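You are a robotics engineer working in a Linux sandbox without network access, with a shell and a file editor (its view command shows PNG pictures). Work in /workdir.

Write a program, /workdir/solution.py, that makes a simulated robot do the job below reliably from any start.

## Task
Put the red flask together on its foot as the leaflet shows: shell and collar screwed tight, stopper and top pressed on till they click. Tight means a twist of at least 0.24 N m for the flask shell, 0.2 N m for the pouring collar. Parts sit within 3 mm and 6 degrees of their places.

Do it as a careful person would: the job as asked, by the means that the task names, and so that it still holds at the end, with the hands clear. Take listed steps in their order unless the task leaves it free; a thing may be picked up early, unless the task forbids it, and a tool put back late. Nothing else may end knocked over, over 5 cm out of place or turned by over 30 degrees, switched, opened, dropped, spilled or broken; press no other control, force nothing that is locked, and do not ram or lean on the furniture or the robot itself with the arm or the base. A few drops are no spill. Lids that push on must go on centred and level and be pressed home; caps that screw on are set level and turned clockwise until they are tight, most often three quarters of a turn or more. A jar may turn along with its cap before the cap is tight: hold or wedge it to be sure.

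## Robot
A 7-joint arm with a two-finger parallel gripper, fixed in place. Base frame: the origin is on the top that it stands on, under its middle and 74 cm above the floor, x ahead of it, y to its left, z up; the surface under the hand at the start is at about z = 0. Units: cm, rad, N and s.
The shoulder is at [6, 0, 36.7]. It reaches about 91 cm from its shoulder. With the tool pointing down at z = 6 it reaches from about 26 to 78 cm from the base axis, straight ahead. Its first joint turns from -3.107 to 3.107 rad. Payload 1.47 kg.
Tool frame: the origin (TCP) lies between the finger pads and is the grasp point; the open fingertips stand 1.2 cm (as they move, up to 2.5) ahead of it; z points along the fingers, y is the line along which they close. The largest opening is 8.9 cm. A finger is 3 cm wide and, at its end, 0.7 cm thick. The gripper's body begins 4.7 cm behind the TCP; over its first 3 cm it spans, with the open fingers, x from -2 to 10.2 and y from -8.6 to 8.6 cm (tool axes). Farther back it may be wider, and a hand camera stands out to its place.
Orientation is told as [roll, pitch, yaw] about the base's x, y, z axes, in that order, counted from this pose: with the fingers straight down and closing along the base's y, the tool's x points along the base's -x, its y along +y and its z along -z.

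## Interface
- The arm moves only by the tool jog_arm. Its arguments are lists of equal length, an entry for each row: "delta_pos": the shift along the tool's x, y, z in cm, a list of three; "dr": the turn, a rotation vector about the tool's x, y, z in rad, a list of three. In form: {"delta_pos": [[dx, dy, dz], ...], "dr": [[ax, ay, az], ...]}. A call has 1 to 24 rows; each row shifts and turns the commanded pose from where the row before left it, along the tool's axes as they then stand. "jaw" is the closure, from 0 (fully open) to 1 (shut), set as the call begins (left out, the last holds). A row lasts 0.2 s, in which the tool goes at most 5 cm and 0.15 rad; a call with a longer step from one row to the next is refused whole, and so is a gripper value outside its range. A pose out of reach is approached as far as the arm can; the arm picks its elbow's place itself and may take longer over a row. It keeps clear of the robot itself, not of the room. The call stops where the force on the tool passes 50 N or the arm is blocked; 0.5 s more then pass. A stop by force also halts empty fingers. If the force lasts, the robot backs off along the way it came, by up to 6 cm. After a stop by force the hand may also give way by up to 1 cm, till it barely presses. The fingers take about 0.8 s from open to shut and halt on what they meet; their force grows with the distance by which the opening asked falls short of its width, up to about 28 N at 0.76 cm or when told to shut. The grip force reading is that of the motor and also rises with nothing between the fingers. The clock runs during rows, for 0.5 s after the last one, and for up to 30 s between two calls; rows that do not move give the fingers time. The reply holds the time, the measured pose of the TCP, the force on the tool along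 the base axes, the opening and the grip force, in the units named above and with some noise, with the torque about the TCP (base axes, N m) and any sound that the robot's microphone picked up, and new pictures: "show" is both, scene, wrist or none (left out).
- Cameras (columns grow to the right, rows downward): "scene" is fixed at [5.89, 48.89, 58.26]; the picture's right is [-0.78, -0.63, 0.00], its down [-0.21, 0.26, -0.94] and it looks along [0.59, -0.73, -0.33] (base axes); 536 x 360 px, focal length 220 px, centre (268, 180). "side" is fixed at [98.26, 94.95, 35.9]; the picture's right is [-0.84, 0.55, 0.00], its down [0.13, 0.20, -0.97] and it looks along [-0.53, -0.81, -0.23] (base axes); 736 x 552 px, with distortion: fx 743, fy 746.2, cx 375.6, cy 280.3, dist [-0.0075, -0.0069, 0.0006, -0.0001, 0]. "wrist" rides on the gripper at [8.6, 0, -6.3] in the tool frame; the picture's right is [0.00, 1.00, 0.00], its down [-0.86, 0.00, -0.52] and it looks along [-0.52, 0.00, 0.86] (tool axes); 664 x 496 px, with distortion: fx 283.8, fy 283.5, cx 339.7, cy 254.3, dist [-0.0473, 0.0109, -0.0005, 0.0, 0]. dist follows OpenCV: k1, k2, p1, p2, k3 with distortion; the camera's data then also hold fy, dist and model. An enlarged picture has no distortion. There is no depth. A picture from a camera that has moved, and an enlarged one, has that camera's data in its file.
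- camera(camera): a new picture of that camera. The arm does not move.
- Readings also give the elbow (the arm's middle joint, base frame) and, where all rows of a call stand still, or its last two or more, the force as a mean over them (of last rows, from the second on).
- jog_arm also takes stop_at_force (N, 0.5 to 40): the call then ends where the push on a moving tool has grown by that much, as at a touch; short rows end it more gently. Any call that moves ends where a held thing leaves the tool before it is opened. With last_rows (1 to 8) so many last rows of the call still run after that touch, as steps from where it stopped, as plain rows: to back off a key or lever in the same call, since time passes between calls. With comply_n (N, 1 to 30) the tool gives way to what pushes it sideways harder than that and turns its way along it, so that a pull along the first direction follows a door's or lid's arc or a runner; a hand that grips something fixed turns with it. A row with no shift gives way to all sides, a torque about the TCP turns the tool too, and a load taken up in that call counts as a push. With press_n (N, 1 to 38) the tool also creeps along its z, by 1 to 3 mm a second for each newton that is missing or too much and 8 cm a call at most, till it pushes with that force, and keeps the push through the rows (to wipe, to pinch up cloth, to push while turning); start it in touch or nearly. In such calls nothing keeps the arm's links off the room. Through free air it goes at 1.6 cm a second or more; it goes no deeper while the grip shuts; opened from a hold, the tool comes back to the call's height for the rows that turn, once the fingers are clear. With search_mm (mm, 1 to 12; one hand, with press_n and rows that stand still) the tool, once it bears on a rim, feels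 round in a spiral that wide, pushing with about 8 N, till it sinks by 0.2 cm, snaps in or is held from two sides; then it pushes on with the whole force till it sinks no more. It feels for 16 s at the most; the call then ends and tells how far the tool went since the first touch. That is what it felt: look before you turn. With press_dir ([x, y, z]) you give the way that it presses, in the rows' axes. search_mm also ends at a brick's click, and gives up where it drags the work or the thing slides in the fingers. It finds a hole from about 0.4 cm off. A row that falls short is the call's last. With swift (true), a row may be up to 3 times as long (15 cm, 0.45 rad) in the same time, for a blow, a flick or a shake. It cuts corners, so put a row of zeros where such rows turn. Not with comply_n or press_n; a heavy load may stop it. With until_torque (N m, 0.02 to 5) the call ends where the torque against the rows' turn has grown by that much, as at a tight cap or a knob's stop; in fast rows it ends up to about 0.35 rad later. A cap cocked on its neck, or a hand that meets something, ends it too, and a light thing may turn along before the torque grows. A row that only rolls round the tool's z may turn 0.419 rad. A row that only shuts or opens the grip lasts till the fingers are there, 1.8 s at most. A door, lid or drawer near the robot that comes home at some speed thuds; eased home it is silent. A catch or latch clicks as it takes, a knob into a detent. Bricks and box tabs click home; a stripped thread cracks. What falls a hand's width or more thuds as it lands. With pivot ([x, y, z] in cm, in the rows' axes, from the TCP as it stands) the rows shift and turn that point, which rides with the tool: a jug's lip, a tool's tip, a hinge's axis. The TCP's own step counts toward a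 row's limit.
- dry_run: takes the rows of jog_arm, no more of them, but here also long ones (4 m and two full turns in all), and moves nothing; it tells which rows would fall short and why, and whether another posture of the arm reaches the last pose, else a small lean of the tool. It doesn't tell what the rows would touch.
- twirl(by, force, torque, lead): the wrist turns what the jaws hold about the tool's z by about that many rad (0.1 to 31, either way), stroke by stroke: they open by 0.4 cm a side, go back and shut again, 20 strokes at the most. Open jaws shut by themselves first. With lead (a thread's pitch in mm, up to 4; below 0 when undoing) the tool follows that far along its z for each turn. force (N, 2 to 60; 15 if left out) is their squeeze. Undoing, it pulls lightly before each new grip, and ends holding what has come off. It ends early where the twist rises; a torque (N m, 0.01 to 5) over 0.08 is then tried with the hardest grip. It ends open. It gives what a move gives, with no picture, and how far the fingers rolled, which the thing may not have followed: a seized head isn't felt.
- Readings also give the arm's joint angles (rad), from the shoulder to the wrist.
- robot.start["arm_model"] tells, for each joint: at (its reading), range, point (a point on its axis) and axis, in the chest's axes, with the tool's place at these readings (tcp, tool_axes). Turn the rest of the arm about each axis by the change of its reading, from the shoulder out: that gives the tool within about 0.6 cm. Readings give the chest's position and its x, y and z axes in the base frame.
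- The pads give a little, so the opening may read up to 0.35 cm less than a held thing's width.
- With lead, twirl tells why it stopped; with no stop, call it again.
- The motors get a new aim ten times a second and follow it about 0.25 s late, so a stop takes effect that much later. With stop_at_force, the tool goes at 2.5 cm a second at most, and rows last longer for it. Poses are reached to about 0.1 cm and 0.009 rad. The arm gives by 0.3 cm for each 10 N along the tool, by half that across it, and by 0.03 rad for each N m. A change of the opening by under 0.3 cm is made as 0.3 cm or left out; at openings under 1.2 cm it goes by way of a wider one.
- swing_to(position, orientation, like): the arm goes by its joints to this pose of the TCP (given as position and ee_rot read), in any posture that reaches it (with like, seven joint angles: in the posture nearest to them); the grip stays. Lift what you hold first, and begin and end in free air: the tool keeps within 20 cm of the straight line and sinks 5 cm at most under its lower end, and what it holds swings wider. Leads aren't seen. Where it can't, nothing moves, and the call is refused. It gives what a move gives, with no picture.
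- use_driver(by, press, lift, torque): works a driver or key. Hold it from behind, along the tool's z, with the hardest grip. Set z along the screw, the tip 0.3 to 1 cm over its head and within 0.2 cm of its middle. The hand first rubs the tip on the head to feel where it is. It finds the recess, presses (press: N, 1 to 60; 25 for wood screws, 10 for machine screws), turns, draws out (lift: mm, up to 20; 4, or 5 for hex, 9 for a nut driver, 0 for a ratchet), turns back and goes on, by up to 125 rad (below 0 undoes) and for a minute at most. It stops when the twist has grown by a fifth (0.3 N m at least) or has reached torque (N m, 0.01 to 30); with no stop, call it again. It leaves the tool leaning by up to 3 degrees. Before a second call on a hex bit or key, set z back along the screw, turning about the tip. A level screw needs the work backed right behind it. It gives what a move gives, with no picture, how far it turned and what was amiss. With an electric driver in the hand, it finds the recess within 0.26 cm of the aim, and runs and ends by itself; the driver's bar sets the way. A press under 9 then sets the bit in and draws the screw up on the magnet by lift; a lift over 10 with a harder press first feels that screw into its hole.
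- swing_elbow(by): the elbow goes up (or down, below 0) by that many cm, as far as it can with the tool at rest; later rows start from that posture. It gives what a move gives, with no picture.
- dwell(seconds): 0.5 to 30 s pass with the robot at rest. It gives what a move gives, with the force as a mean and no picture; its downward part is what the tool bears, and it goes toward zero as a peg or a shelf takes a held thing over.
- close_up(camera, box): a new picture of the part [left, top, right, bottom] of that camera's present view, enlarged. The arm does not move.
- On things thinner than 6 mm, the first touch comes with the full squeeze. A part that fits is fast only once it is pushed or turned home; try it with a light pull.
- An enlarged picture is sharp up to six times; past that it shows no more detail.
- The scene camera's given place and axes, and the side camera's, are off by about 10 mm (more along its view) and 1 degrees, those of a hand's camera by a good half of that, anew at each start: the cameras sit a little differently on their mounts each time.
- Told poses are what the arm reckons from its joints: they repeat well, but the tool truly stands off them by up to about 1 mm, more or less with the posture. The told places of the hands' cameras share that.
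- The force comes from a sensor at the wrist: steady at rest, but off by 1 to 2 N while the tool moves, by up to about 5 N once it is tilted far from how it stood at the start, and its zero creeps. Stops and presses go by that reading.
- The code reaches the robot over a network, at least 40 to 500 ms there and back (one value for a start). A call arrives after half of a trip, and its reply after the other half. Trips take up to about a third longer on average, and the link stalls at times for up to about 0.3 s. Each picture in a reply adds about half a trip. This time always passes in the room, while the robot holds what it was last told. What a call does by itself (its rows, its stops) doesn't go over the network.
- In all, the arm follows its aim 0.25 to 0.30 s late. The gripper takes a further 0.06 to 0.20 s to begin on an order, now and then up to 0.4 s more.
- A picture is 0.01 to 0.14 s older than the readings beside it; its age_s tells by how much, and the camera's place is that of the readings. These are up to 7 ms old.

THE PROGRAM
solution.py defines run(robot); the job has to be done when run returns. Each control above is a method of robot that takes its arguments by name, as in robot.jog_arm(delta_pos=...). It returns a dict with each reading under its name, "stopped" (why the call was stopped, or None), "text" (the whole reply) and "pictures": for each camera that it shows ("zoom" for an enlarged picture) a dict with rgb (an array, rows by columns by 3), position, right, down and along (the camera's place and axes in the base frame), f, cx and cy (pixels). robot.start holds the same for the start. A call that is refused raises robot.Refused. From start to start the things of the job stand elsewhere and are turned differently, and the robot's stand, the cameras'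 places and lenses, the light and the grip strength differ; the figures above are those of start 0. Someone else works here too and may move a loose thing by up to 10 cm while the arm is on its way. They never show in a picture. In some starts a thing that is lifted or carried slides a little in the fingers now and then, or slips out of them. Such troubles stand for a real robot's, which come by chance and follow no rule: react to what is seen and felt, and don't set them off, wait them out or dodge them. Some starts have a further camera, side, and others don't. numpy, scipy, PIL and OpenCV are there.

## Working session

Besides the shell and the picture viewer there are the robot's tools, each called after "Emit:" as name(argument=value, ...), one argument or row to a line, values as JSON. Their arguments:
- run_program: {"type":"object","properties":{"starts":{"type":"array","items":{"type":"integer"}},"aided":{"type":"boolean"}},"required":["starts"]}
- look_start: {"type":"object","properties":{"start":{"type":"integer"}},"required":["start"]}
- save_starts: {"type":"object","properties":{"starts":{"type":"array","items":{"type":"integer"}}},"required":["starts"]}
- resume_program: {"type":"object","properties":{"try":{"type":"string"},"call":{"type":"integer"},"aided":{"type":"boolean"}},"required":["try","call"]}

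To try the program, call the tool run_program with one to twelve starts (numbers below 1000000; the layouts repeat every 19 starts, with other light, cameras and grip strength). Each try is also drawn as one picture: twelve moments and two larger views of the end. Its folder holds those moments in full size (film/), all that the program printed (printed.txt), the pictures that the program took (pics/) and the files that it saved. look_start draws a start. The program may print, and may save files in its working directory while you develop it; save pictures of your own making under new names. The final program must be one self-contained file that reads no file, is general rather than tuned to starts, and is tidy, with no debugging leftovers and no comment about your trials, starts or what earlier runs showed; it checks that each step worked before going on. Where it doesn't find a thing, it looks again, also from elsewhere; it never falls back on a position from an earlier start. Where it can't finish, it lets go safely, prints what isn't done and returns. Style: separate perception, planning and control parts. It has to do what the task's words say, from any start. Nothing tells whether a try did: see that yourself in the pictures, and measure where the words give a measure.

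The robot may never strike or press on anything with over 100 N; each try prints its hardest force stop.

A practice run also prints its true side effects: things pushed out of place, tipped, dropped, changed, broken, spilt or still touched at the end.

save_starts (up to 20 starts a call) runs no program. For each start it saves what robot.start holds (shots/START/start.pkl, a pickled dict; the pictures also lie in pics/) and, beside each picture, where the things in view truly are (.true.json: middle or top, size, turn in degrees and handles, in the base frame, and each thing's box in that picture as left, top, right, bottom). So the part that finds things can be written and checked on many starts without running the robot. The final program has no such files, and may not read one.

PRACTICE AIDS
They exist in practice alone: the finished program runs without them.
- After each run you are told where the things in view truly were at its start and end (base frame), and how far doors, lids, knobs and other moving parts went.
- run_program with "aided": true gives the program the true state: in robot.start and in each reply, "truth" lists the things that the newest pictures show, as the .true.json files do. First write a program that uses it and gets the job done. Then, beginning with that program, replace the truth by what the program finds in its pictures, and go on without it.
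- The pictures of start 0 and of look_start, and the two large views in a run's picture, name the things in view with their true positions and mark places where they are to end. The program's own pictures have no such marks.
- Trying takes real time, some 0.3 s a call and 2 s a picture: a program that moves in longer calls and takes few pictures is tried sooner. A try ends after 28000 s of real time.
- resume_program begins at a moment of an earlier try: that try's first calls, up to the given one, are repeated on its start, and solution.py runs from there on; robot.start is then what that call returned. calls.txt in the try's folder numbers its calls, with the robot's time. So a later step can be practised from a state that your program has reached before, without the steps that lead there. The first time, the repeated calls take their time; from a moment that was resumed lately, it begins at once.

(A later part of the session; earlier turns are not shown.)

View /workdir/pics/scenes_a.png

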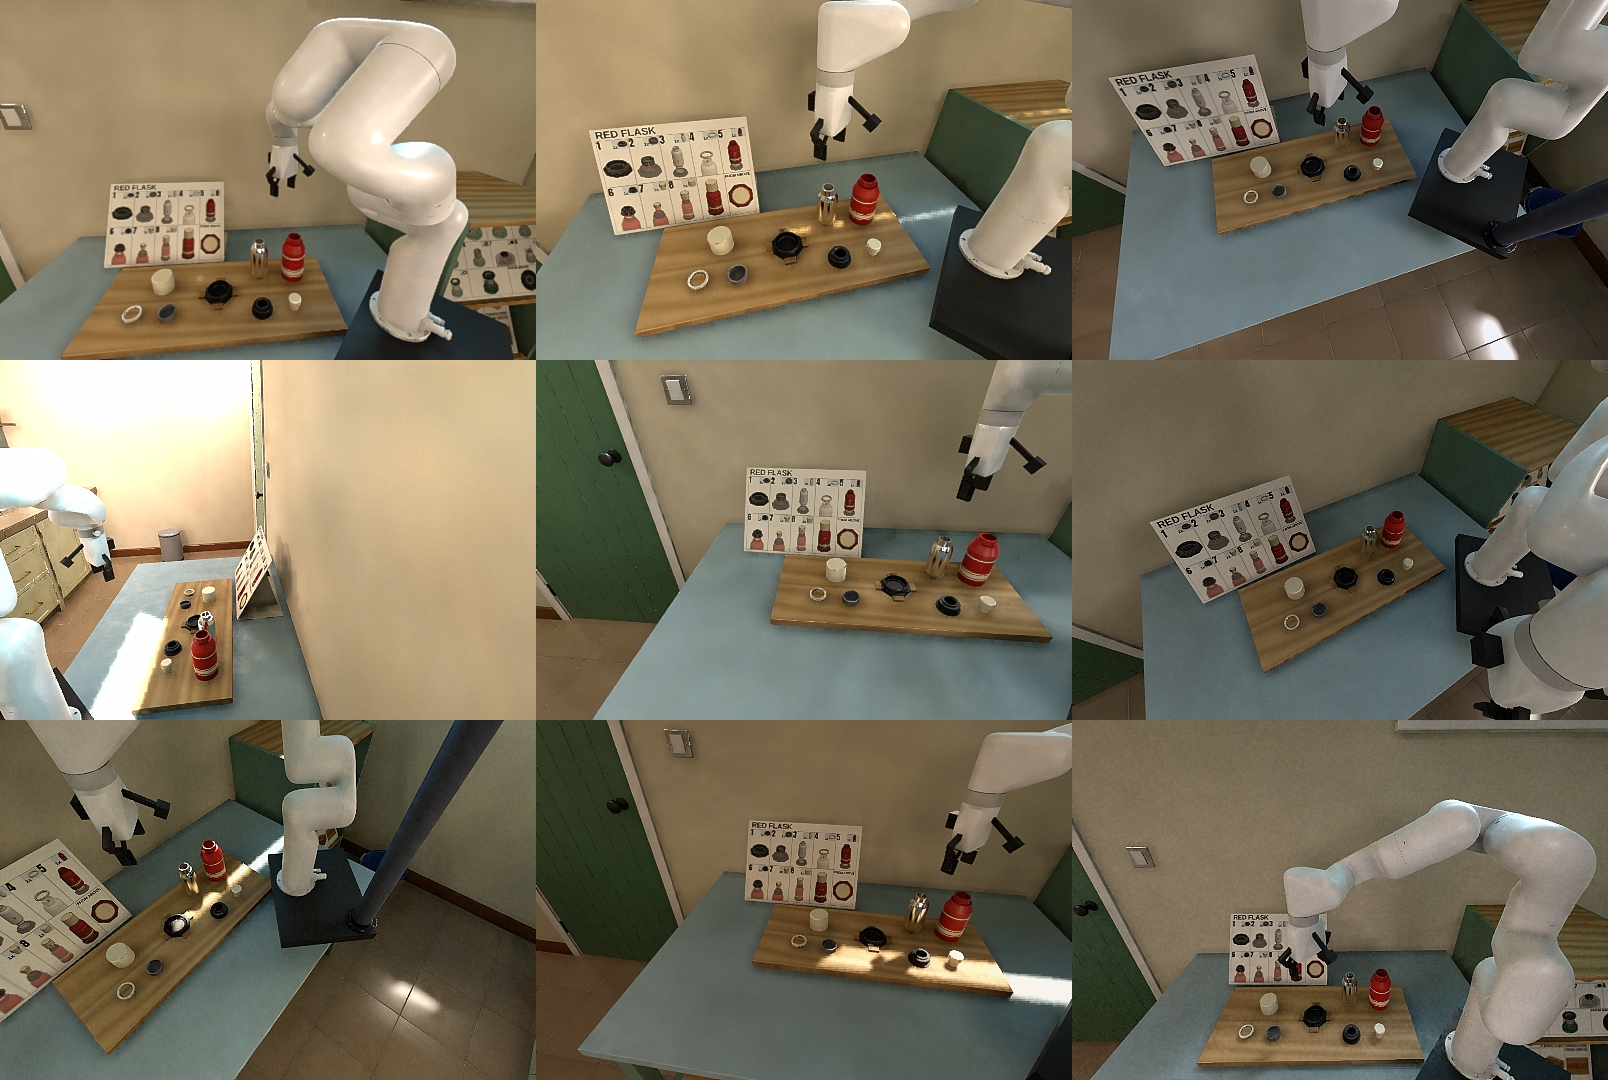

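View /workdir/pics/scenes_b.png

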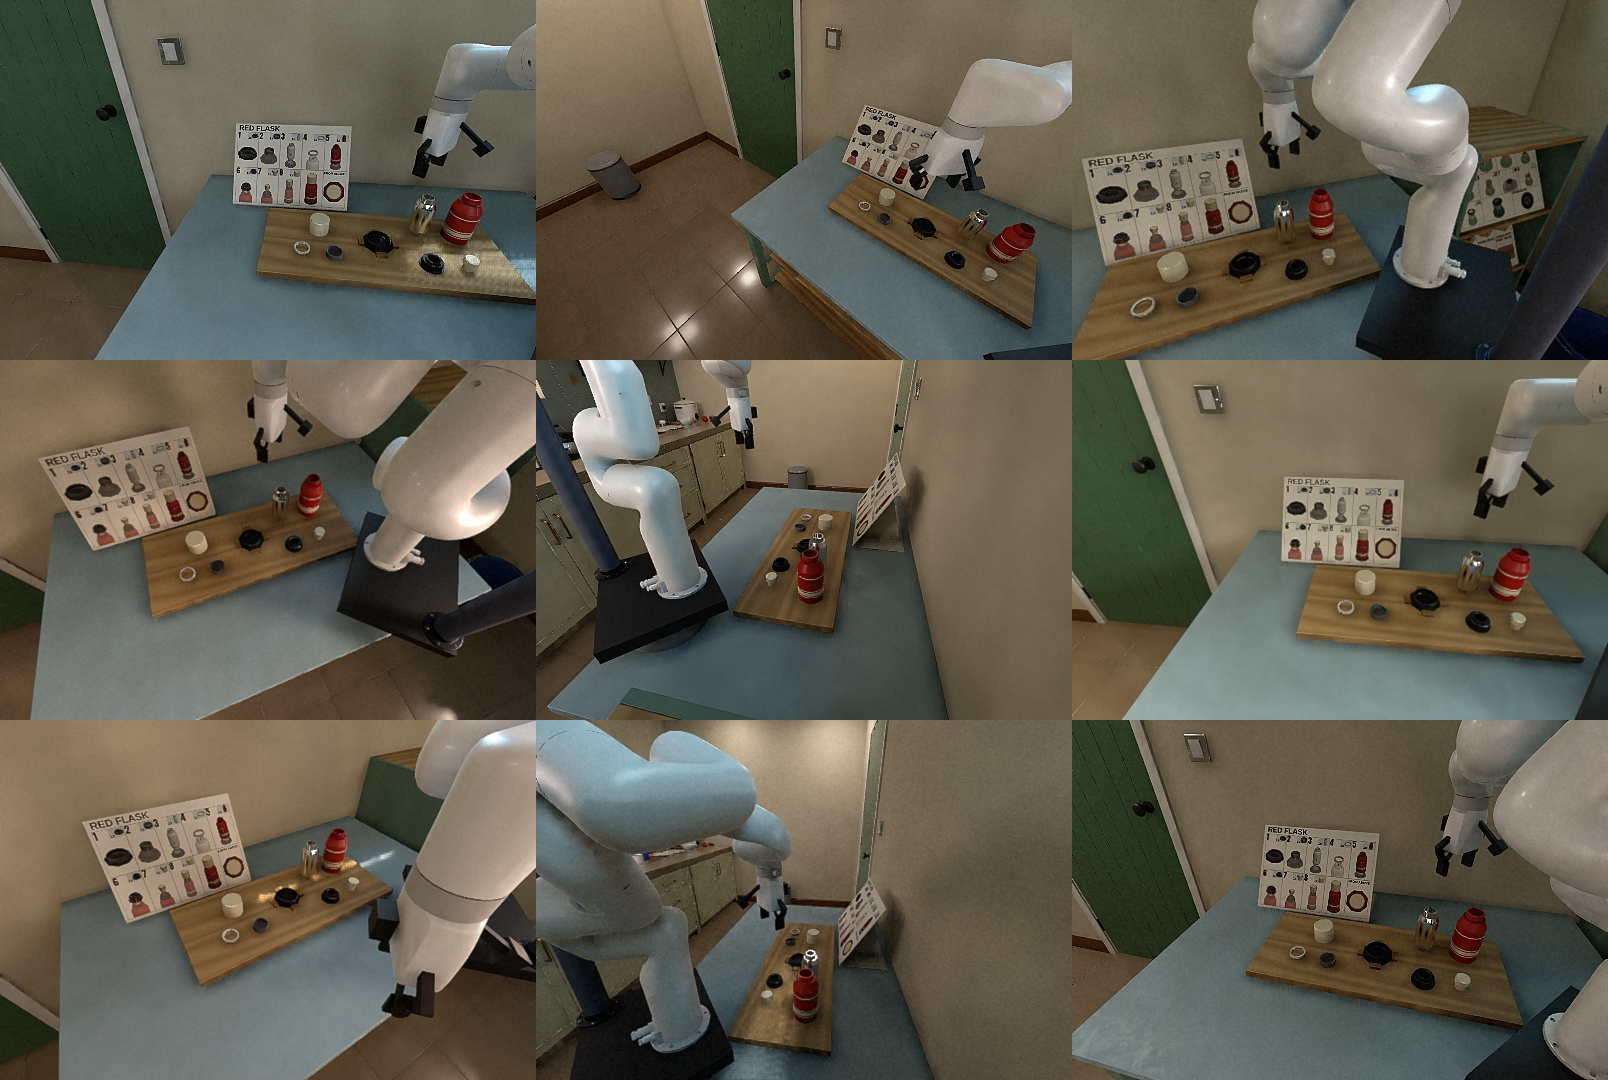

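```bash
mkdir -p /workdir/dev && cd /workdir && cat > dev/base.py <<'EOF'
import numpy as np, cv2, pickle
from scipy.spatial.transform import Rotation as Rot
R0=np.diag([-1.,1.,-1.])
def rot_of(e): return Rot.from_euler('xyz',e).as_matrix()@R0
class Arm:
    def __init__(s,robot):
        s.r=robot; s.last=robot.start
        s.p=np.array(robot.start['position'],float); s.R=rot_of(robot.start['ee_rot'])
    def note(s,r):
        s.last=r
        if 'position' in r:
            s.p=np.array(r['position'],float); s.R=rot_of(r['ee_rot'])
        return r
    def go(s,p,e=None,step=4.0,**kw):
        R=s.R if e is None else rot_of(e)
        p=np.array(p,float)
        rv=Rot.from_matrix(s.R.T@R).as_rotvec()
        n=max(1,int(np.ceil(max(np.linalg.norm(p-s.p)/step,np.linalg.norm(rv)/0.14))))
        d=(p-s.p)/n; Rc=s.R.copy(); dp=[];dr=[]
        for i in range(n):
            dp.append((Rc.T@d).tolist()); dr.append((rv/n).tolist()); Rc=Rc@Rot.from_rotvec(rv/n).as_matrix()
        for i in range(0,n,24):
            k=kw if i+24>=n else {a:b for a,b in kw.items() if a!='show'}
            r=s.note(s.r.jog_arm(delta_pos=dp[i:i+24],dr=dr[i:i+24],**k))
            if r['stopped']: print('STOP',r['text']); break
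        return r
def proj(c,P):
    d=np.array(P,float)-c['position']; z=d@c['along']
    x=d@c['right']/z; y=d@c['down']/z
    if 'dist' in c:
        k1,k2,p1,p2,k3=c['dist']; r2=x*x+y*y; g=1+k1*r2+k2*r2*r2+k3*r2**3
        x,y=x*g+2*p1*x*y+p2*(r2+2*x*x),y*g+p1*(r2+2*y*y)+2*p2*x*y
    return np.stack([c['cx']+c['f']*x,c['cy']+c.get('fy',c['f'])*y],-1)
EOF
cat dev/base.py > solution.py; cat >> solution.py <<'EOF'
def run(robot):
    a=Arm(robot)
    T={t['name']:t for t in robot.start['truth']}
    print(robot.start['truth'])
    r=a.go([46,21,32],[0,0,-0.785])
    r=a.go([58,28,30],[0,0,-0.785],show='both')
    print(r['text'])
    r=a.go([62,30,22],[0,-0.5,-0.785],show='wrist')
    print(r['text'])
    c=r['pictures']['wrist']
    u=proj(c,[80,12.4,13.3]); print(u)
    for box in ([u[0]-220,u[1]-160,u[0],u[1]+10],[u[0],u[1]-160,u[0]+220,u[1]+10],[u[0]-220,u[1]-10,u[0],u[1]+160],[u[0],u[1]-10,u[0]+220,u[1]+160]):
        z=robot.close_up(camera='wrist',box=[int(max(0,b)) for b in box])
        print(z['text'], {k:(v if k!='rgb' else v.shape) for k,v in z['pictures']['zoom'].items()})
    r=a.go([50,25,32],[0,0,-0.785],show='wrist')
    for n,t in T.items():
        if n in('flask board','flask leaflet'): continue
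        P=np.array(t['centre'])
        top=t['foot_top_z'][1]
        r=a.go([a.p[0],a.p[1],28])
        r=a.go([P[0],P[1],28],[0,0,-0.785])
        r=a.go([P[0],P[1],top+7],show='wrist')
        u=proj(r['pictures']['wrist'],P); h=110 if top<10 else 130
        z=robot.close_up(camera='wrist',box=[int(u[0]-h),int(u[1]-h),int(u[0]+h),int(u[1]+h)])
        print(n,a.p)
EOF
```

```text
(no output)
```

Emit:
run_program(
  starts=[8],
  aided=true,
)

```text
start 8: the program ran to its end; ended at 49 s after 40 calls; force stops 0; side effects: none; picture: runs/002_start8/film.png
truly, at the start (base frame, cm): rubber cushion middle [54.0, 32.3, 3.3], turned -135.0 degrees; glass liner middle [44.4, 5.8, 9.3], turned -135.0 degrees; neck seal middle [60.7, 38.3, 3.7], turned -135.0 degrees; flask shell middle [36.6, -2.0, 9.8], turned -135.0 degrees; pouring collar middle [35.6, 14.6, 3.7], turned -135.0 degrees; flask stopper middle [29.2, 8.3, 4.2], turned -135.0 degrees; flask top middle [63.9, 28.1, 4.8], turned -135.0 degrees; flask foot middle [49.0, 18.9, 3.5], turned -135.0 degrees; flask board middle [49.0, 18.9, 1.8], turned -135.0 degrees; flask leaflet middle [80.0, 12.4, 13.3], turned -136.0 degrees
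truly, at the end (base frame, cm): rubber cushion middle [54.0, 32.3, 3.3], turned -135.0 degrees; glass liner middle [44.4, 5.8, 9.3], turned -135.0 degrees; neck seal middle [60.7, 38.3, 3.7], turned -135.0 degrees; flask shell middle [36.6, -2.0, 9.8], turned -135.0 degrees; pouring collar middle [35.6, 14.6, 3.7], turned -135.0 degrees; flask stopper middle [29.2, 8.3, 4.2], turned -135.0 degrees; flask top middle [63.9, 28.1, 4.8], turned -135.0 degrees; flask foot middle [49.0, 18.9, 3.5], turned -135.0 degrees; flask board middle [49.0, 18.9, 1.8], turned -135.0 degrees; flask leaflet middle [80.0, 12.4, 13.3], turned -136.0 degrees
 'yaw': -135.0, 'tilt': 0, 'foot_top_z': [0.0, 3.7]}, {'name': 'flask leaflet', 'centre': [80.0, 12.4, 13.3], 'size': [42.0, 19.3, 26.5], 'yaw': -136.0, 'tilt': 0, 'foot_top_z': [0.0, 26.5]}]
clock: 3.2
position: [57.96, 28.1, 29.95]
ee_rot: [-0.005, 0.002, -0.787]
ft_force: [-0.1, 0.0, -0.1]
wrist_torque: [0.0, -0.01, 0.0]
width: 8.88
gripper_force: 0.1
joint angles: [0.382, 0.438, 0.141, 1.543, -0.066, 1.171, -1.819]
elbow: [21.59, 7.09, 61.0]
joints allow a turn about the tool's z of: [5.411, -1.396]
chest position: [-0.02, 0.01, 36.7]
chest axes: [[1.0, 0.0, 0.0], [0.0, 1.0, 0.0], [0.0, 0.0, 1.0]]
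clock: 4.9
position: [62.02, 30.01, 22.0]
ee_rot: [0.003, -0.499, -0.778]
ft_force: [0.0, -0.1, -0.3]
wrist_torque: [0.0, 0.0, 0.0]
width: 8.88
gripper_force: 0.1
joint angles: [0.661, 0.618, -0.031, 1.56, -0.59, 0.963, -1.384]
elbow: [22.89, 12.9, 57.5]
joints allow a turn about the tool's z of: [5.236, -1.745]
chest position: [-0.02, 0.01, 36.7]
chest axes: [[1.0, 0.0001, 0.0], [-0.0001, 1.0, 0.0], [0.0, 0.0, 1.0]]
[340.15662615 327.2465518 ]
2.84 times; it has an f, cx and cy of its own {'position': array([54.5 , 37.42, 23.44]), 'right': array([0.7017, 0.7124, 0.0036]), 'down': array([ 0.3569, -0.3559,  0.8637]), 'along': array([ 0.6166, -0.6048, -0.504 ]), 'f': 806.8, 'cx': 653.1, 'cy': 255.3, 'age_s': 0.025, 'rgb': (498, 664, 3)}
2.84 times; it has an f, cx and cy of its own {'position': array([54.51, 37.41, 23.45]), 'right': array([0.7018, 0.7124, 0.0038]), 'down': array([ 0.3568, -0.3561,  0.8637]), 'along': array([ 0.6166, -0.6048, -0.504 ]), 'f': 806.8, 'cx': 9.1, 'cy': 255.3, 'age_s': 0.051, 'rgb': (498, 664, 3)}
2.75 times; it has an f, cx and cy of its own {'position': array([54.51, 37.41, 23.45]), 'right': array([0.7018, 0.7123, 0.0038]), 'down': array([ 0.3568, -0.3562,  0.8636]), 'along': array([ 0.6166, -0.6047, -0.5041]), 'f': 779.1, 'cx': 647.5, 'cy': -172.8, 'age_s': 0.045, 'rgb': (498, 664, 3)}
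2.75 times; it has an f, cx and cy of its own {'position': array([54.51, 37.4 , 23.45]), 'right': array([0.7019, 0.7123, 0.0038]), 'down': array([ 0.3568, -0.3563,  0.8636]), 'along': array([ 0.6165, -0.6047, -0.5042]), 'f': 779.1, 'cx': 14.7, 'cy': -172.8, 'age_s': 0.052, 'rgb': (498, 664, 3)}
rubber cushion [53.95 32.36 11.13]
glass liner [44.43  5.84 23.12]
neck seal [60.62 38.3  10.88]
flask shell [36.73 -1.98 24.26]
pouring collar [35.57 14.64 11.98]
flask stopper [29.18  8.32 13.06]
flask top [63.86 28.08 14.18]
flask foot [49.02 18.94 11.6 ]
```

```bash
cd /workdir && ls runs/002_start8 runs/002_start8/pics; cat runs/002_start8/calls.txt | head -20; python3 -c "
import cv2,glob,numpy as np
f=sorted(glob.glob('runs/002_start8/pics/*zoom.png'))
ims=[cv2.imread(x) for x in f]
print([i.shape for i in ims])
cv2.imwrite('pics/leaf.png',np.vstack([np.hstack(ims[:2]),np.hstack(ims[2:4])]))
ims=[cv2.resize(i,(664,498)) for i in ims[4:]]
cv2.imwrite('pics/parts1.png',np.vstack([np.hstack(ims[:2]),np.hstack(ims[2:4])]))
cv2.imwrite('pics/parts2.png',np.vstack([np.hstack(ims[4:6]),np.hstack(ims[6:8])]))
"
```

```text
runs/002_start8:
calls.txt
film
film.png
pics
printed.txt
solution.py

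runs/002_start8/pics:
000_scene.json
000_scene.png
000_side.json
000_side.png
000_wrist.json
000_wrist.png
002_scene.json
002_scene.png
002_wrist.json
002_wrist.png
003_wrist.json
003_wrist.png
004_zoom.json
004_zoom.png
005_zoom.json
005_zoom.png
006_zoom.json
006_zoom.png
007_zoom.json
007_zoom.png
008_wrist.json
008_wrist.png
012_wrist.json
012_wrist.png
013_zoom.json
013_zoom.png
017_wrist.json
017_wrist.png
018_zoom.json
018_zoom.png
022_wrist.json
022_wrist.png
023_zoom.json
023_zoom.png
027_wrist.json
027_wrist.png
028_zoom.json
028_zoom.png
031_wrist.json
031_wrist.png
033_zoom.json
033_zoom.png
036_wrist.json
036_wrist.png
037_zoom.json
037_zoom.png
041_wrist.json
041_wrist.png
042_zoom.json
042_zoom.png
046_wrist.json
046_wrist.png
047_zoom.json
047_zoom.png
1 1.8 s jog_arm
2 3.2 s jog_arm
3 4.9 s jog_arm
4 5.0 s close_up
5 5.2 s close_up
6 5.4 s close_up
7 5.5 s close_up
8 7.3 s jog_arm
9 8.4 s jog_arm
10 9.6 s jog_arm
11 11.4 s jog_arm
12 11.5 s close_up
13 13.4 s jog_arm
14 15.6 s jog_arm
15 16.6 s jog_arm
16 16.8 s close_up
17 18.0 s jog_arm
18 20.6 s jog_arm
19 22.4 s jog_arm
20 22.5 s close_up
[(498, 664, 3), (498, 664, 3), (498, 664, 3), (498, 664, 3), (498, 664, 3), (498, 664, 3), (498, 664, 3), (498, 664, 3), (498, 664, 3), (498, 664, 3), (498, 664, 3), (498, 664, 3)]
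```

View /workdir/pics/leaf.png

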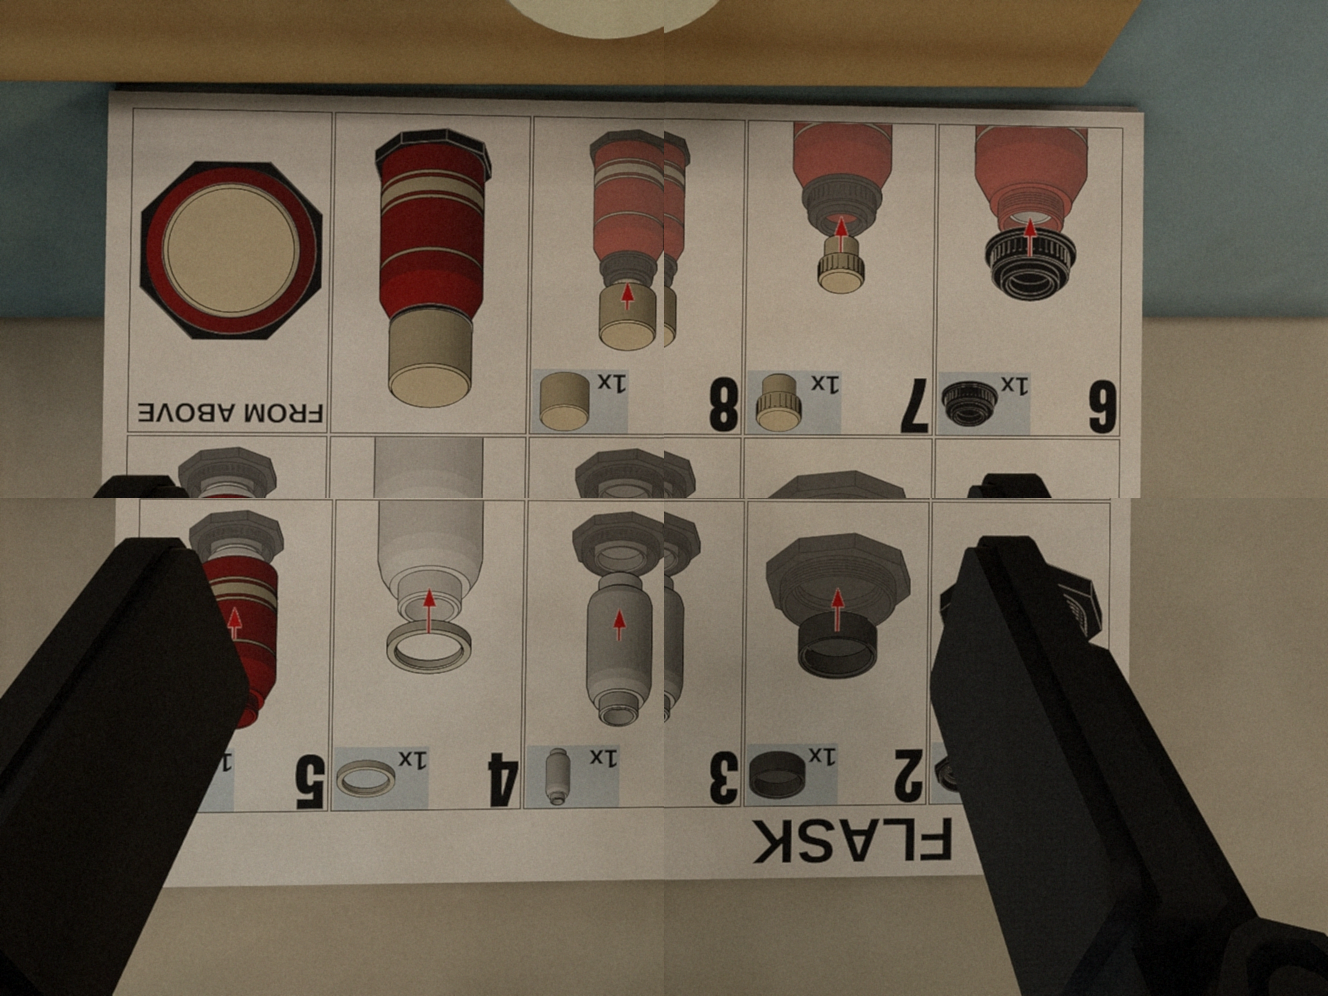

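View /workdir/pics/parts1.png

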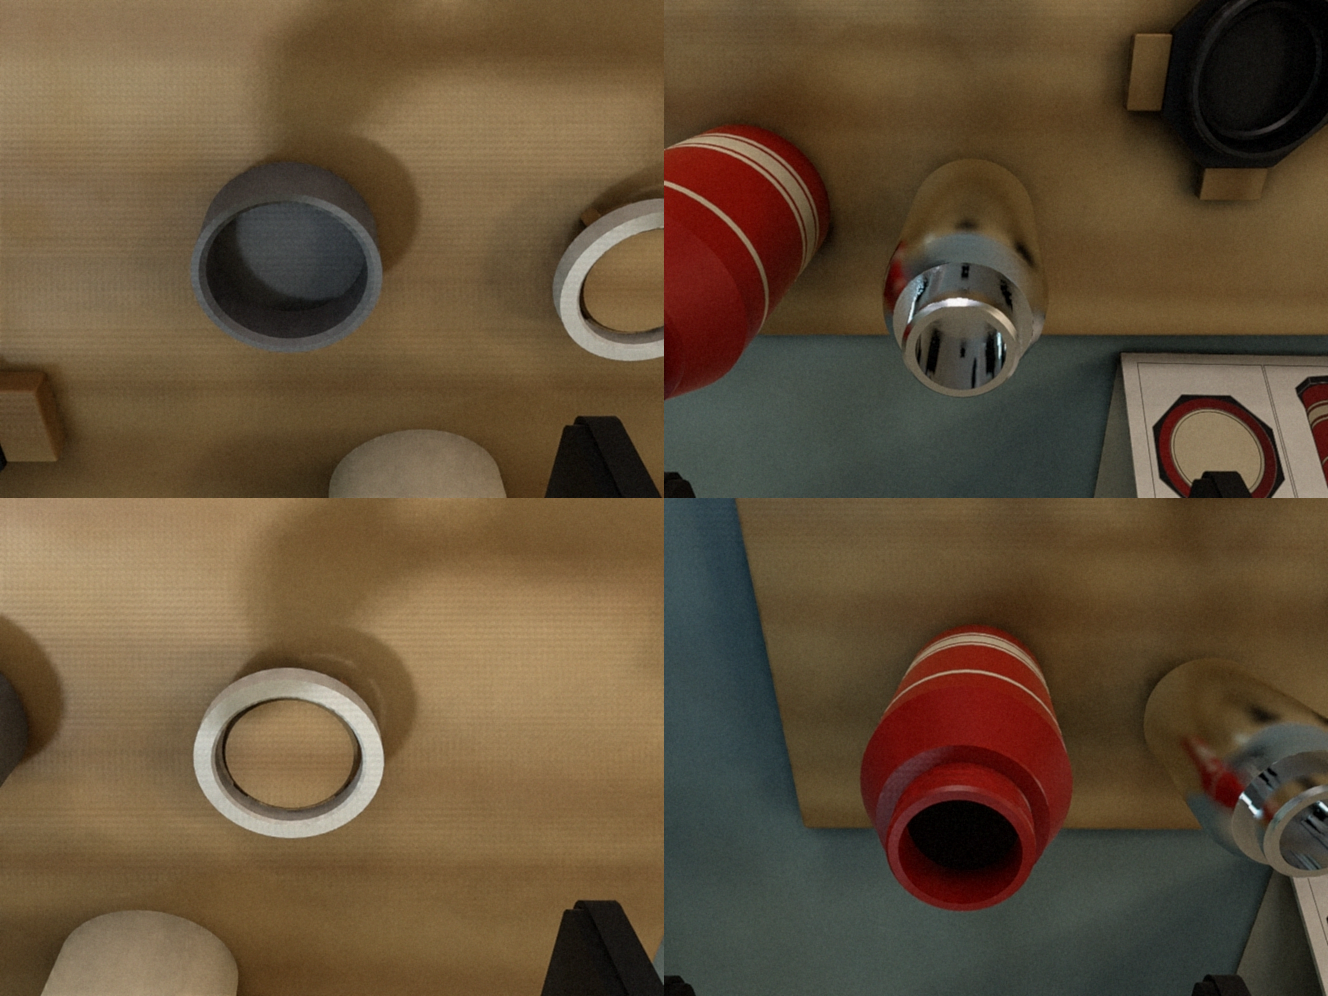

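View /workdir/pics/parts2.png

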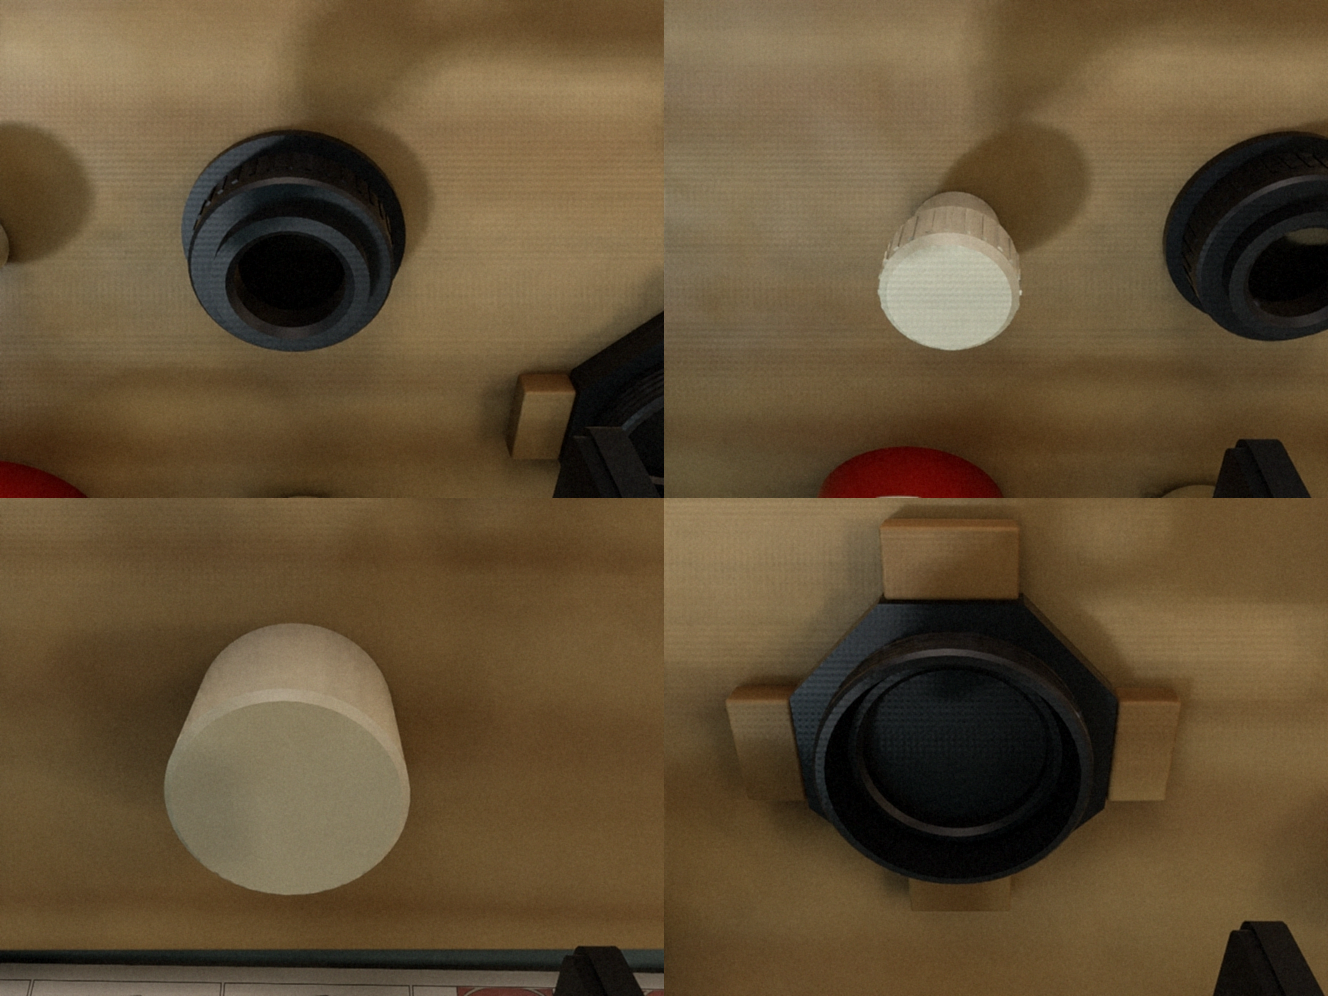

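```bash
cd /workdir && cat dev/base.py > solution.py; cat >> solution.py <<'EOF'
def run(robot):
    a=Arm(robot)
    T={t['name']:t for t in robot.start['truth']}
    c=robot.start['pictures']['side']
    for n,t in T.items():
        if n in('flask board','flask leaflet'): continue
        P=np.array(t['centre']); u=proj(c,P); h=46 if t['size'][2]<10 else 62
        z=robot.close_up(camera='side',box=[int(u[0]-h*4/3),int(u[1]-h),int(u[0]+h*4/3),int(u[1]+h)])
    f=np.array([1,-1,0])/2**.5
    def view(P,dist,zt,pitch,h):
        q=np.array([P[0],P[1],zt])-f*dist
        a.go([q[0],q[1],max(a.p[2],24)],[0,pitch,-0.785])
        r=a.go(q); r=robot.camera(camera='wrist')
        u=proj(r['pictures']['wrist'],P)
        robot.close_up(camera='wrist',box=[int(u[0]-h*4/3),int(u[1]-h),int(u[0]+h*4/3),int(u[1]+h)])
    for n in ['neck seal','rubber cushion','flask top','flask foot','pouring collar','flask stopper']:
        view(T[n]['centre'],17,10,-0.3,60)
    a.go([a.p[0],a.p[1],26])
    for n in ['glass liner','flask shell']:
        P=np.array(T[n]['centre'])
        view(P+[0,0,5],17,14,-0.5,70)
        view(P-[0,0,5],17,12,-0.4,60)
EOF
python3 - <<'EOF'
import pickle
for s in range(19):
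    d=pickle.load(open(f'/workdir/shots/{s}/start.pkl','rb'))
    print(s,[(k,d['pictures'][k]['position'].tolist(),d['pictures'][k]['f']) for k in ('scene','side')],d['pictures']['wrist']['f'],d['pictures']['wrist']['dist'])
EOF
```

```text
0 [('scene', [5.89, 48.89, 58.26], 220.5), ('side', [98.26, 94.95, 35.9], 743.0)] 283.8 [-0.0473  0.0109 -0.0005  0.      0.    ]
1 [('scene', [22.64, 49.01, 57.82], 244.3), ('side', [68.64, 114.22, 38.45], 681.6)] 283.8 [-0.0473  0.0109 -0.0005  0.      0.    ]
2 [('scene', [22.33, 49.4, 73.41], 234.0), ('side', [70.05, 113.84, 47.38], 668.6)] 283.8 [-0.0473  0.0109 -0.0005  0.      0.    ]
3 [('scene', [6.15, -64.06, 74.15], 278.5), ('side', [92.94, 128.41, 65.39], 743.0)] 283.8 [-0.0473  0.0109 -0.0005  0.      0.    ]
4 [('scene', [22.96, 64.19, 57.92], 263.2), ('side', [104.4, 90.97, 36.95], 743.0)] 283.8 [-0.0473  0.0109 -0.0005  0.      0.    ]
5 [('scene', [40.26, 49.11, 73.56], 234.0), ('side', [71.22, 108.05, 37.9], 662.3)] 283.8 [-0.0473  0.0109 -0.0005  0.      0.    ]
6 [('scene', [21.91, 49.14, 73.52], 253.1), ('side', [78.93, 93.2, 54.69], 709.2)] 283.8 [-0.0473  0.0109 -0.0005  0.      0.    ]
7 [('scene', [23.0, 64.26, 57.9], 261.1), ('side', [95.25, 93.86, 52.18], 727.6)] 283.8 [-0.0473  0.0109 -0.0005  0.      0.    ]
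8 [('scene', [5.92, 49.03, 74.06], 220.4), ('side', [103.17, 129.22, 42.53], 743.0)] 283.8 [-0.0473  0.0109 -0.0005  0.      0.    ]
9 [('scene', [23.01, 64.21, 57.96], 262.3), ('side', [86.47, 128.33, 54.53], 743.0)] 283.8 [-0.0473  0.0109 -0.0005  0.      0.    ]
10 [('scene', [6.11, 64.91, 73.74], 222.8), ('side', [79.98, 106.05, 43.43], 689.1)] 283.8 [-0.0473  0.0109 -0.0005  0.      0.    ]
11 [('scene', [5.53, 48.79, 58.02], 268.9), ('side', [94.14, 83.52, 37.74], 743.0)] 283.8 [-0.0473  0.0109 -0.0005  0.      0.    ]
12 [('scene', [22.32, 49.24, 73.49], 249.1), ('side', [60.48, 101.66, 51.81], 664.2)] 283.8 [-0.0473  0.0109 -0.0005  0.      0.    ]
13 [('scene', [5.68, -63.93, 57.94], 260.4), ('side', [94.49, 84.6, 54.8], 743.0)] 283.8 [-0.0473  0.0109 -0.0005  0.      0.    ]
14 [('scene', [22.99, 64.21, 57.93], 260.2), ('side', [91.66, 90.66, 56.27], 743.0)] 283.8 [-0.0473  0.0109 -0.0005  0.      0.    ]
15 [('scene', [40.28, 63.95, 57.7], 252.8), ('side', [86.56, 96.64, 38.45], 662.2)] 283.8 [-0.0473  0.0109 -0.0005  0.      0.    ]
16 [('scene', [5.83, -48.86, 58.2], 220.9), ('side', [71.35, 101.99, 44.62], 694.7)] 283.8 [-0.0473  0.0109 -0.0005  0.      0.    ]
17 [('scene', [6.07, 49.36, 57.92], 273.9), ('side', [100.87, 90.6, 39.26], 743.0)] 283.8 [-0.0473  0.0109 -0.0005  0.      0.    ]
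18 [('scene', [5.7, 49.1, 57.76], 222.3), ('side', [99.18, 166.22, 69.6], 743.0)] 283.8 [-0.0473  0.0109 -0.0005  0.      0.    ]
```

Emit:
run_program(
  starts=[3],
  aided=true,
)

```text
start 3: the program ran to its end; ended at 47 s after 49 calls; force stops 0; side effects: none; picture: runs/003_start3/film.png
truly, at the start (base frame, cm): rubber cushion middle [61.0, 25.2, 3.3], turned -135.0 degrees; glass liner middle [51.5, -1.3, 9.3], turned -135.0 degrees; neck seal middle [67.7, 31.2, 3.7], turned -135.0 degrees; flask shell middle [43.7, -9.1, 9.8], turned -135.0 degrees; pouring collar middle [42.6, 7.6, 3.7], turned -135.0 degrees; flask stopper middle [36.3, 1.2, 4.2], turned -135.0 degrees; flask top middle [70.9, 21.0, 4.8], turned -135.0 degrees; flask foot middle [56.1, 11.8, 3.5], turned -135.0 degrees; flask board middle [56.1, 11.8, 1.8], turned -135.0 degrees
truly, at the end (base frame, cm): rubber cushion middle [61.0, 25.2, 3.3], turned -135.0 degrees; glass liner middle [51.5, -1.3, 9.3], turned -135.0 degrees; neck seal middle [67.7, 31.2, 3.7], turned -135.0 degrees; flask shell middle [43.7, -9.1, 9.8], turned -135.0 degrees; pouring collar middle [42.6, 7.6, 3.7], turned -135.0 degrees; flask stopper middle [36.3, 1.2, 4.2], turned -135.0 degrees; flask top middle [70.9, 21.0, 4.8], turned -135.0 degrees; flask foot middle [56.1, 11.8, 3.5], turned -135.0 degrees; flask board middle [56.1, 11.8, 1.8], turned -135.0 degrees
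```

```bash
cd /workdir && cat > dev/tile.py <<'EOF'
import cv2,sys,numpy as np
out=sys.argv[1]; cols=int(sys.argv[2]); w=int(sys.argv[3]); files=sys.argv[4:]
ims=[]
for f in files:
    i=cv2.imread(f); i=cv2.resize(i,(w,w*3//4),interpolation=cv2.INTER_AREA)
    i=(255*(i/255.)**0.75).astype(np.uint8)
    cv2.putText(i,f.split('/')[-1][:-4],(4,14),0,0.5,(0,255,255),1); ims.append(i)
while len(ims)%cols: ims.append(ims[0]*0)
cv2.imwrite(out,np.vstack([np.hstack(ims[k:k+cols]) for k in range(0,len(ims),cols)]))
EOF
Z=($(ls runs/003_start3/pics/*zoom.png)); echo ${Z[@]}; python3 dev/tile.py pics/t1.png 3 560 ${Z[@]:8:6}; python3 dev/tile.py pics/t2.png 2 664 ${Z[@]:14:4}
```

```text
runs/003_start3/pics/001_zoom.png runs/003_start3/pics/002_zoom.png runs/003_start3/pics/003_zoom.png runs/003_start3/pics/004_zoom.png runs/003_start3/pics/005_zoom.png runs/003_start3/pics/006_zoom.png runs/003_start3/pics/007_zoom.png runs/003_start3/pics/008_zoom.png runs/003_start3/pics/013_zoom.png runs/003_start3/pics/017_zoom.png runs/003_start3/pics/022_zoom.png runs/003_start3/pics/027_zoom.png runs/003_start3/pics/031_zoom.png runs/003_start3/pics/036_zoom.png runs/003_start3/pics/042_zoom.png runs/003_start3/pics/047_zoom.png runs/003_start3/pics/051_zoom.png runs/003_start3/pics/056_zoom.png
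```

View /workdir/pics/t1.png

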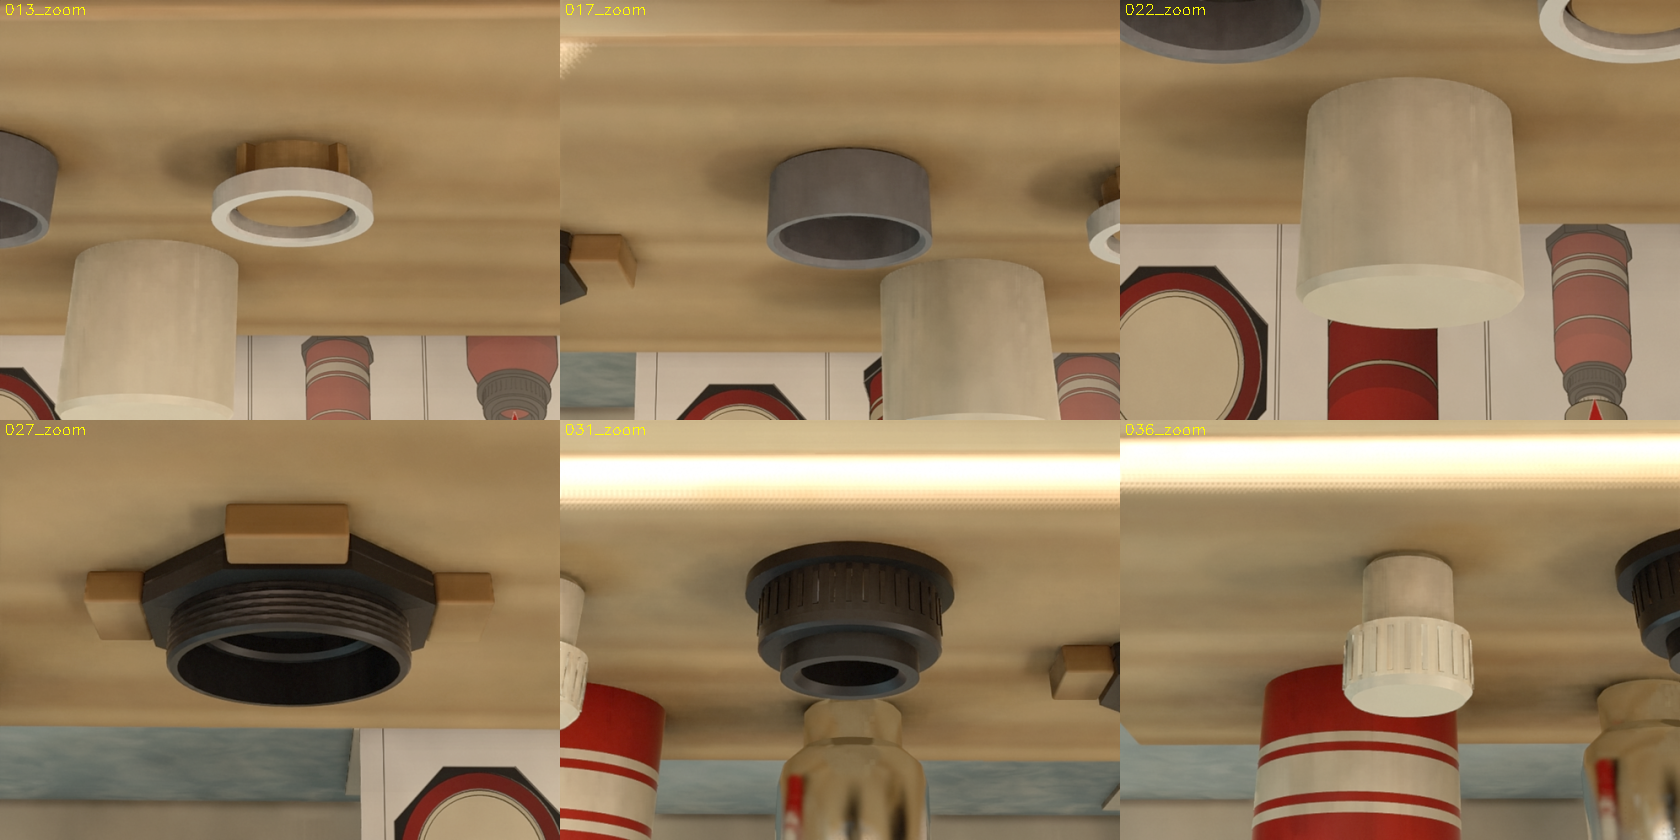

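View /workdir/pics/t2.png

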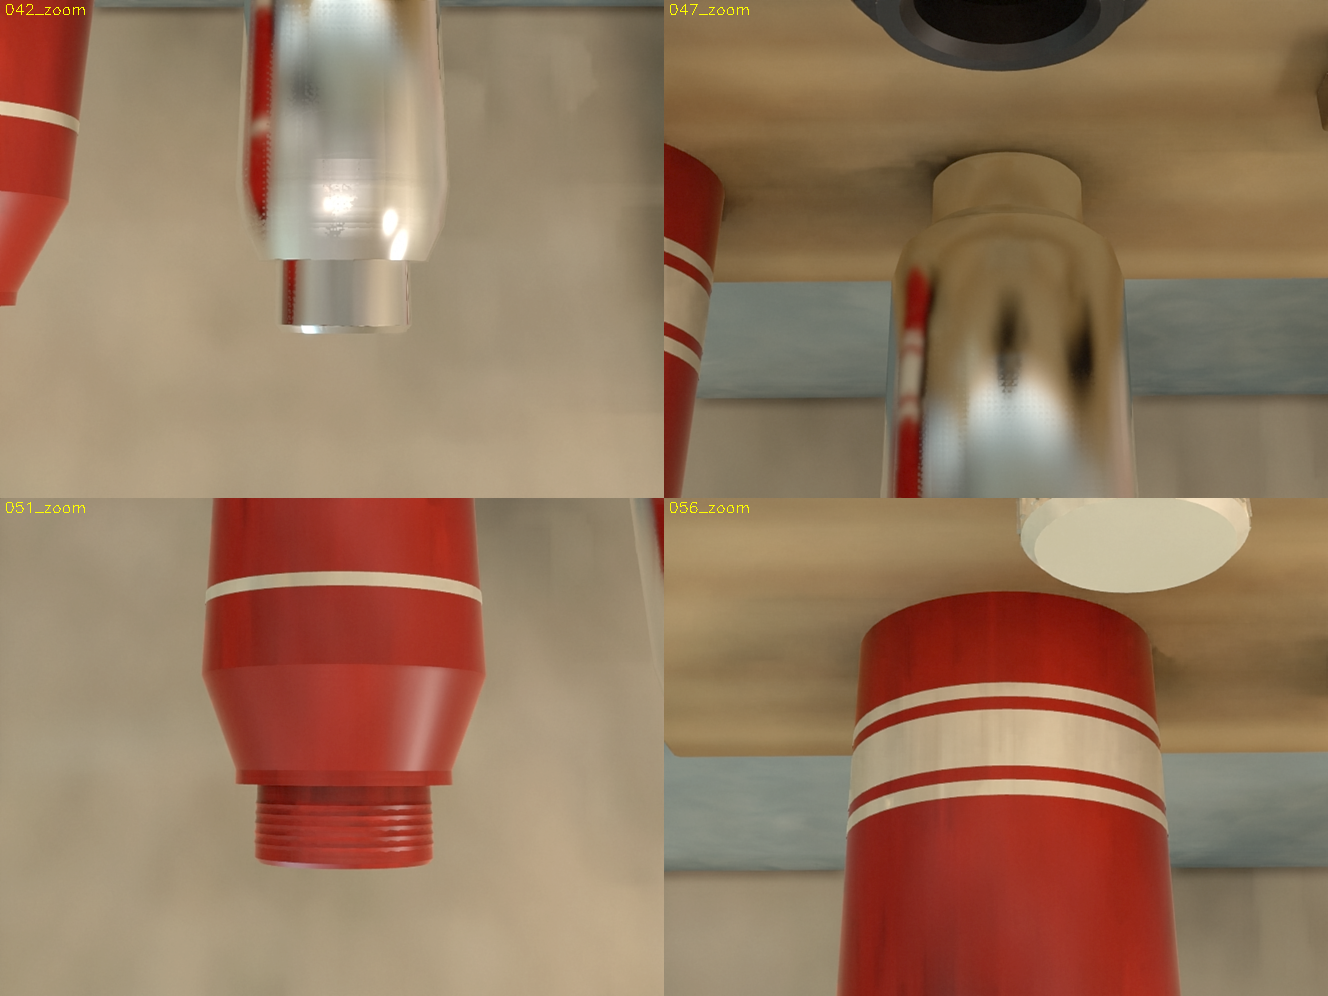

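```bash
cd /workdir && cat dev/base.py > solution.py; cat >> solution.py <<'EOF'
def run(robot):
    a=Arm(robot)
    T={t['name']:t for t in robot.start['truth']}
    F=np.array(T['flask foot']['centre'])
    q=F[:2]+np.array([-1,1])/2**.5*10.5
    a.go([q[0],q[1],28],[0,0,-0.785])
    a.go([q[0],q[1],7],[0,0,-0.785])
    for w in (8.9,7.4,6,5.3,4.6,3.4,2,0):
        r=a.note(robot.jog_arm(delta_pos=[[0,0,0]],dr=[[0,0,0]],jaw=1-w/8.9))
        w1=r['width']
        r=a.note(robot.jog_arm(delta_pos=[[0,0,0.2]]*20,dr=[[0,0,0]]*20,stop_at_force=2))
        print(w,w1,r['position'],r['ft_force'],r['stopped'],r['clock'])
        r=a.note(robot.dwell(seconds=0.5))
        print('   ',r['position'],r['ft_force'],r['gripper_force'])
        a.go([q[0],q[1],6],show='wrist')
    print(r['text'])
EOF
```

```text
(no output)
```

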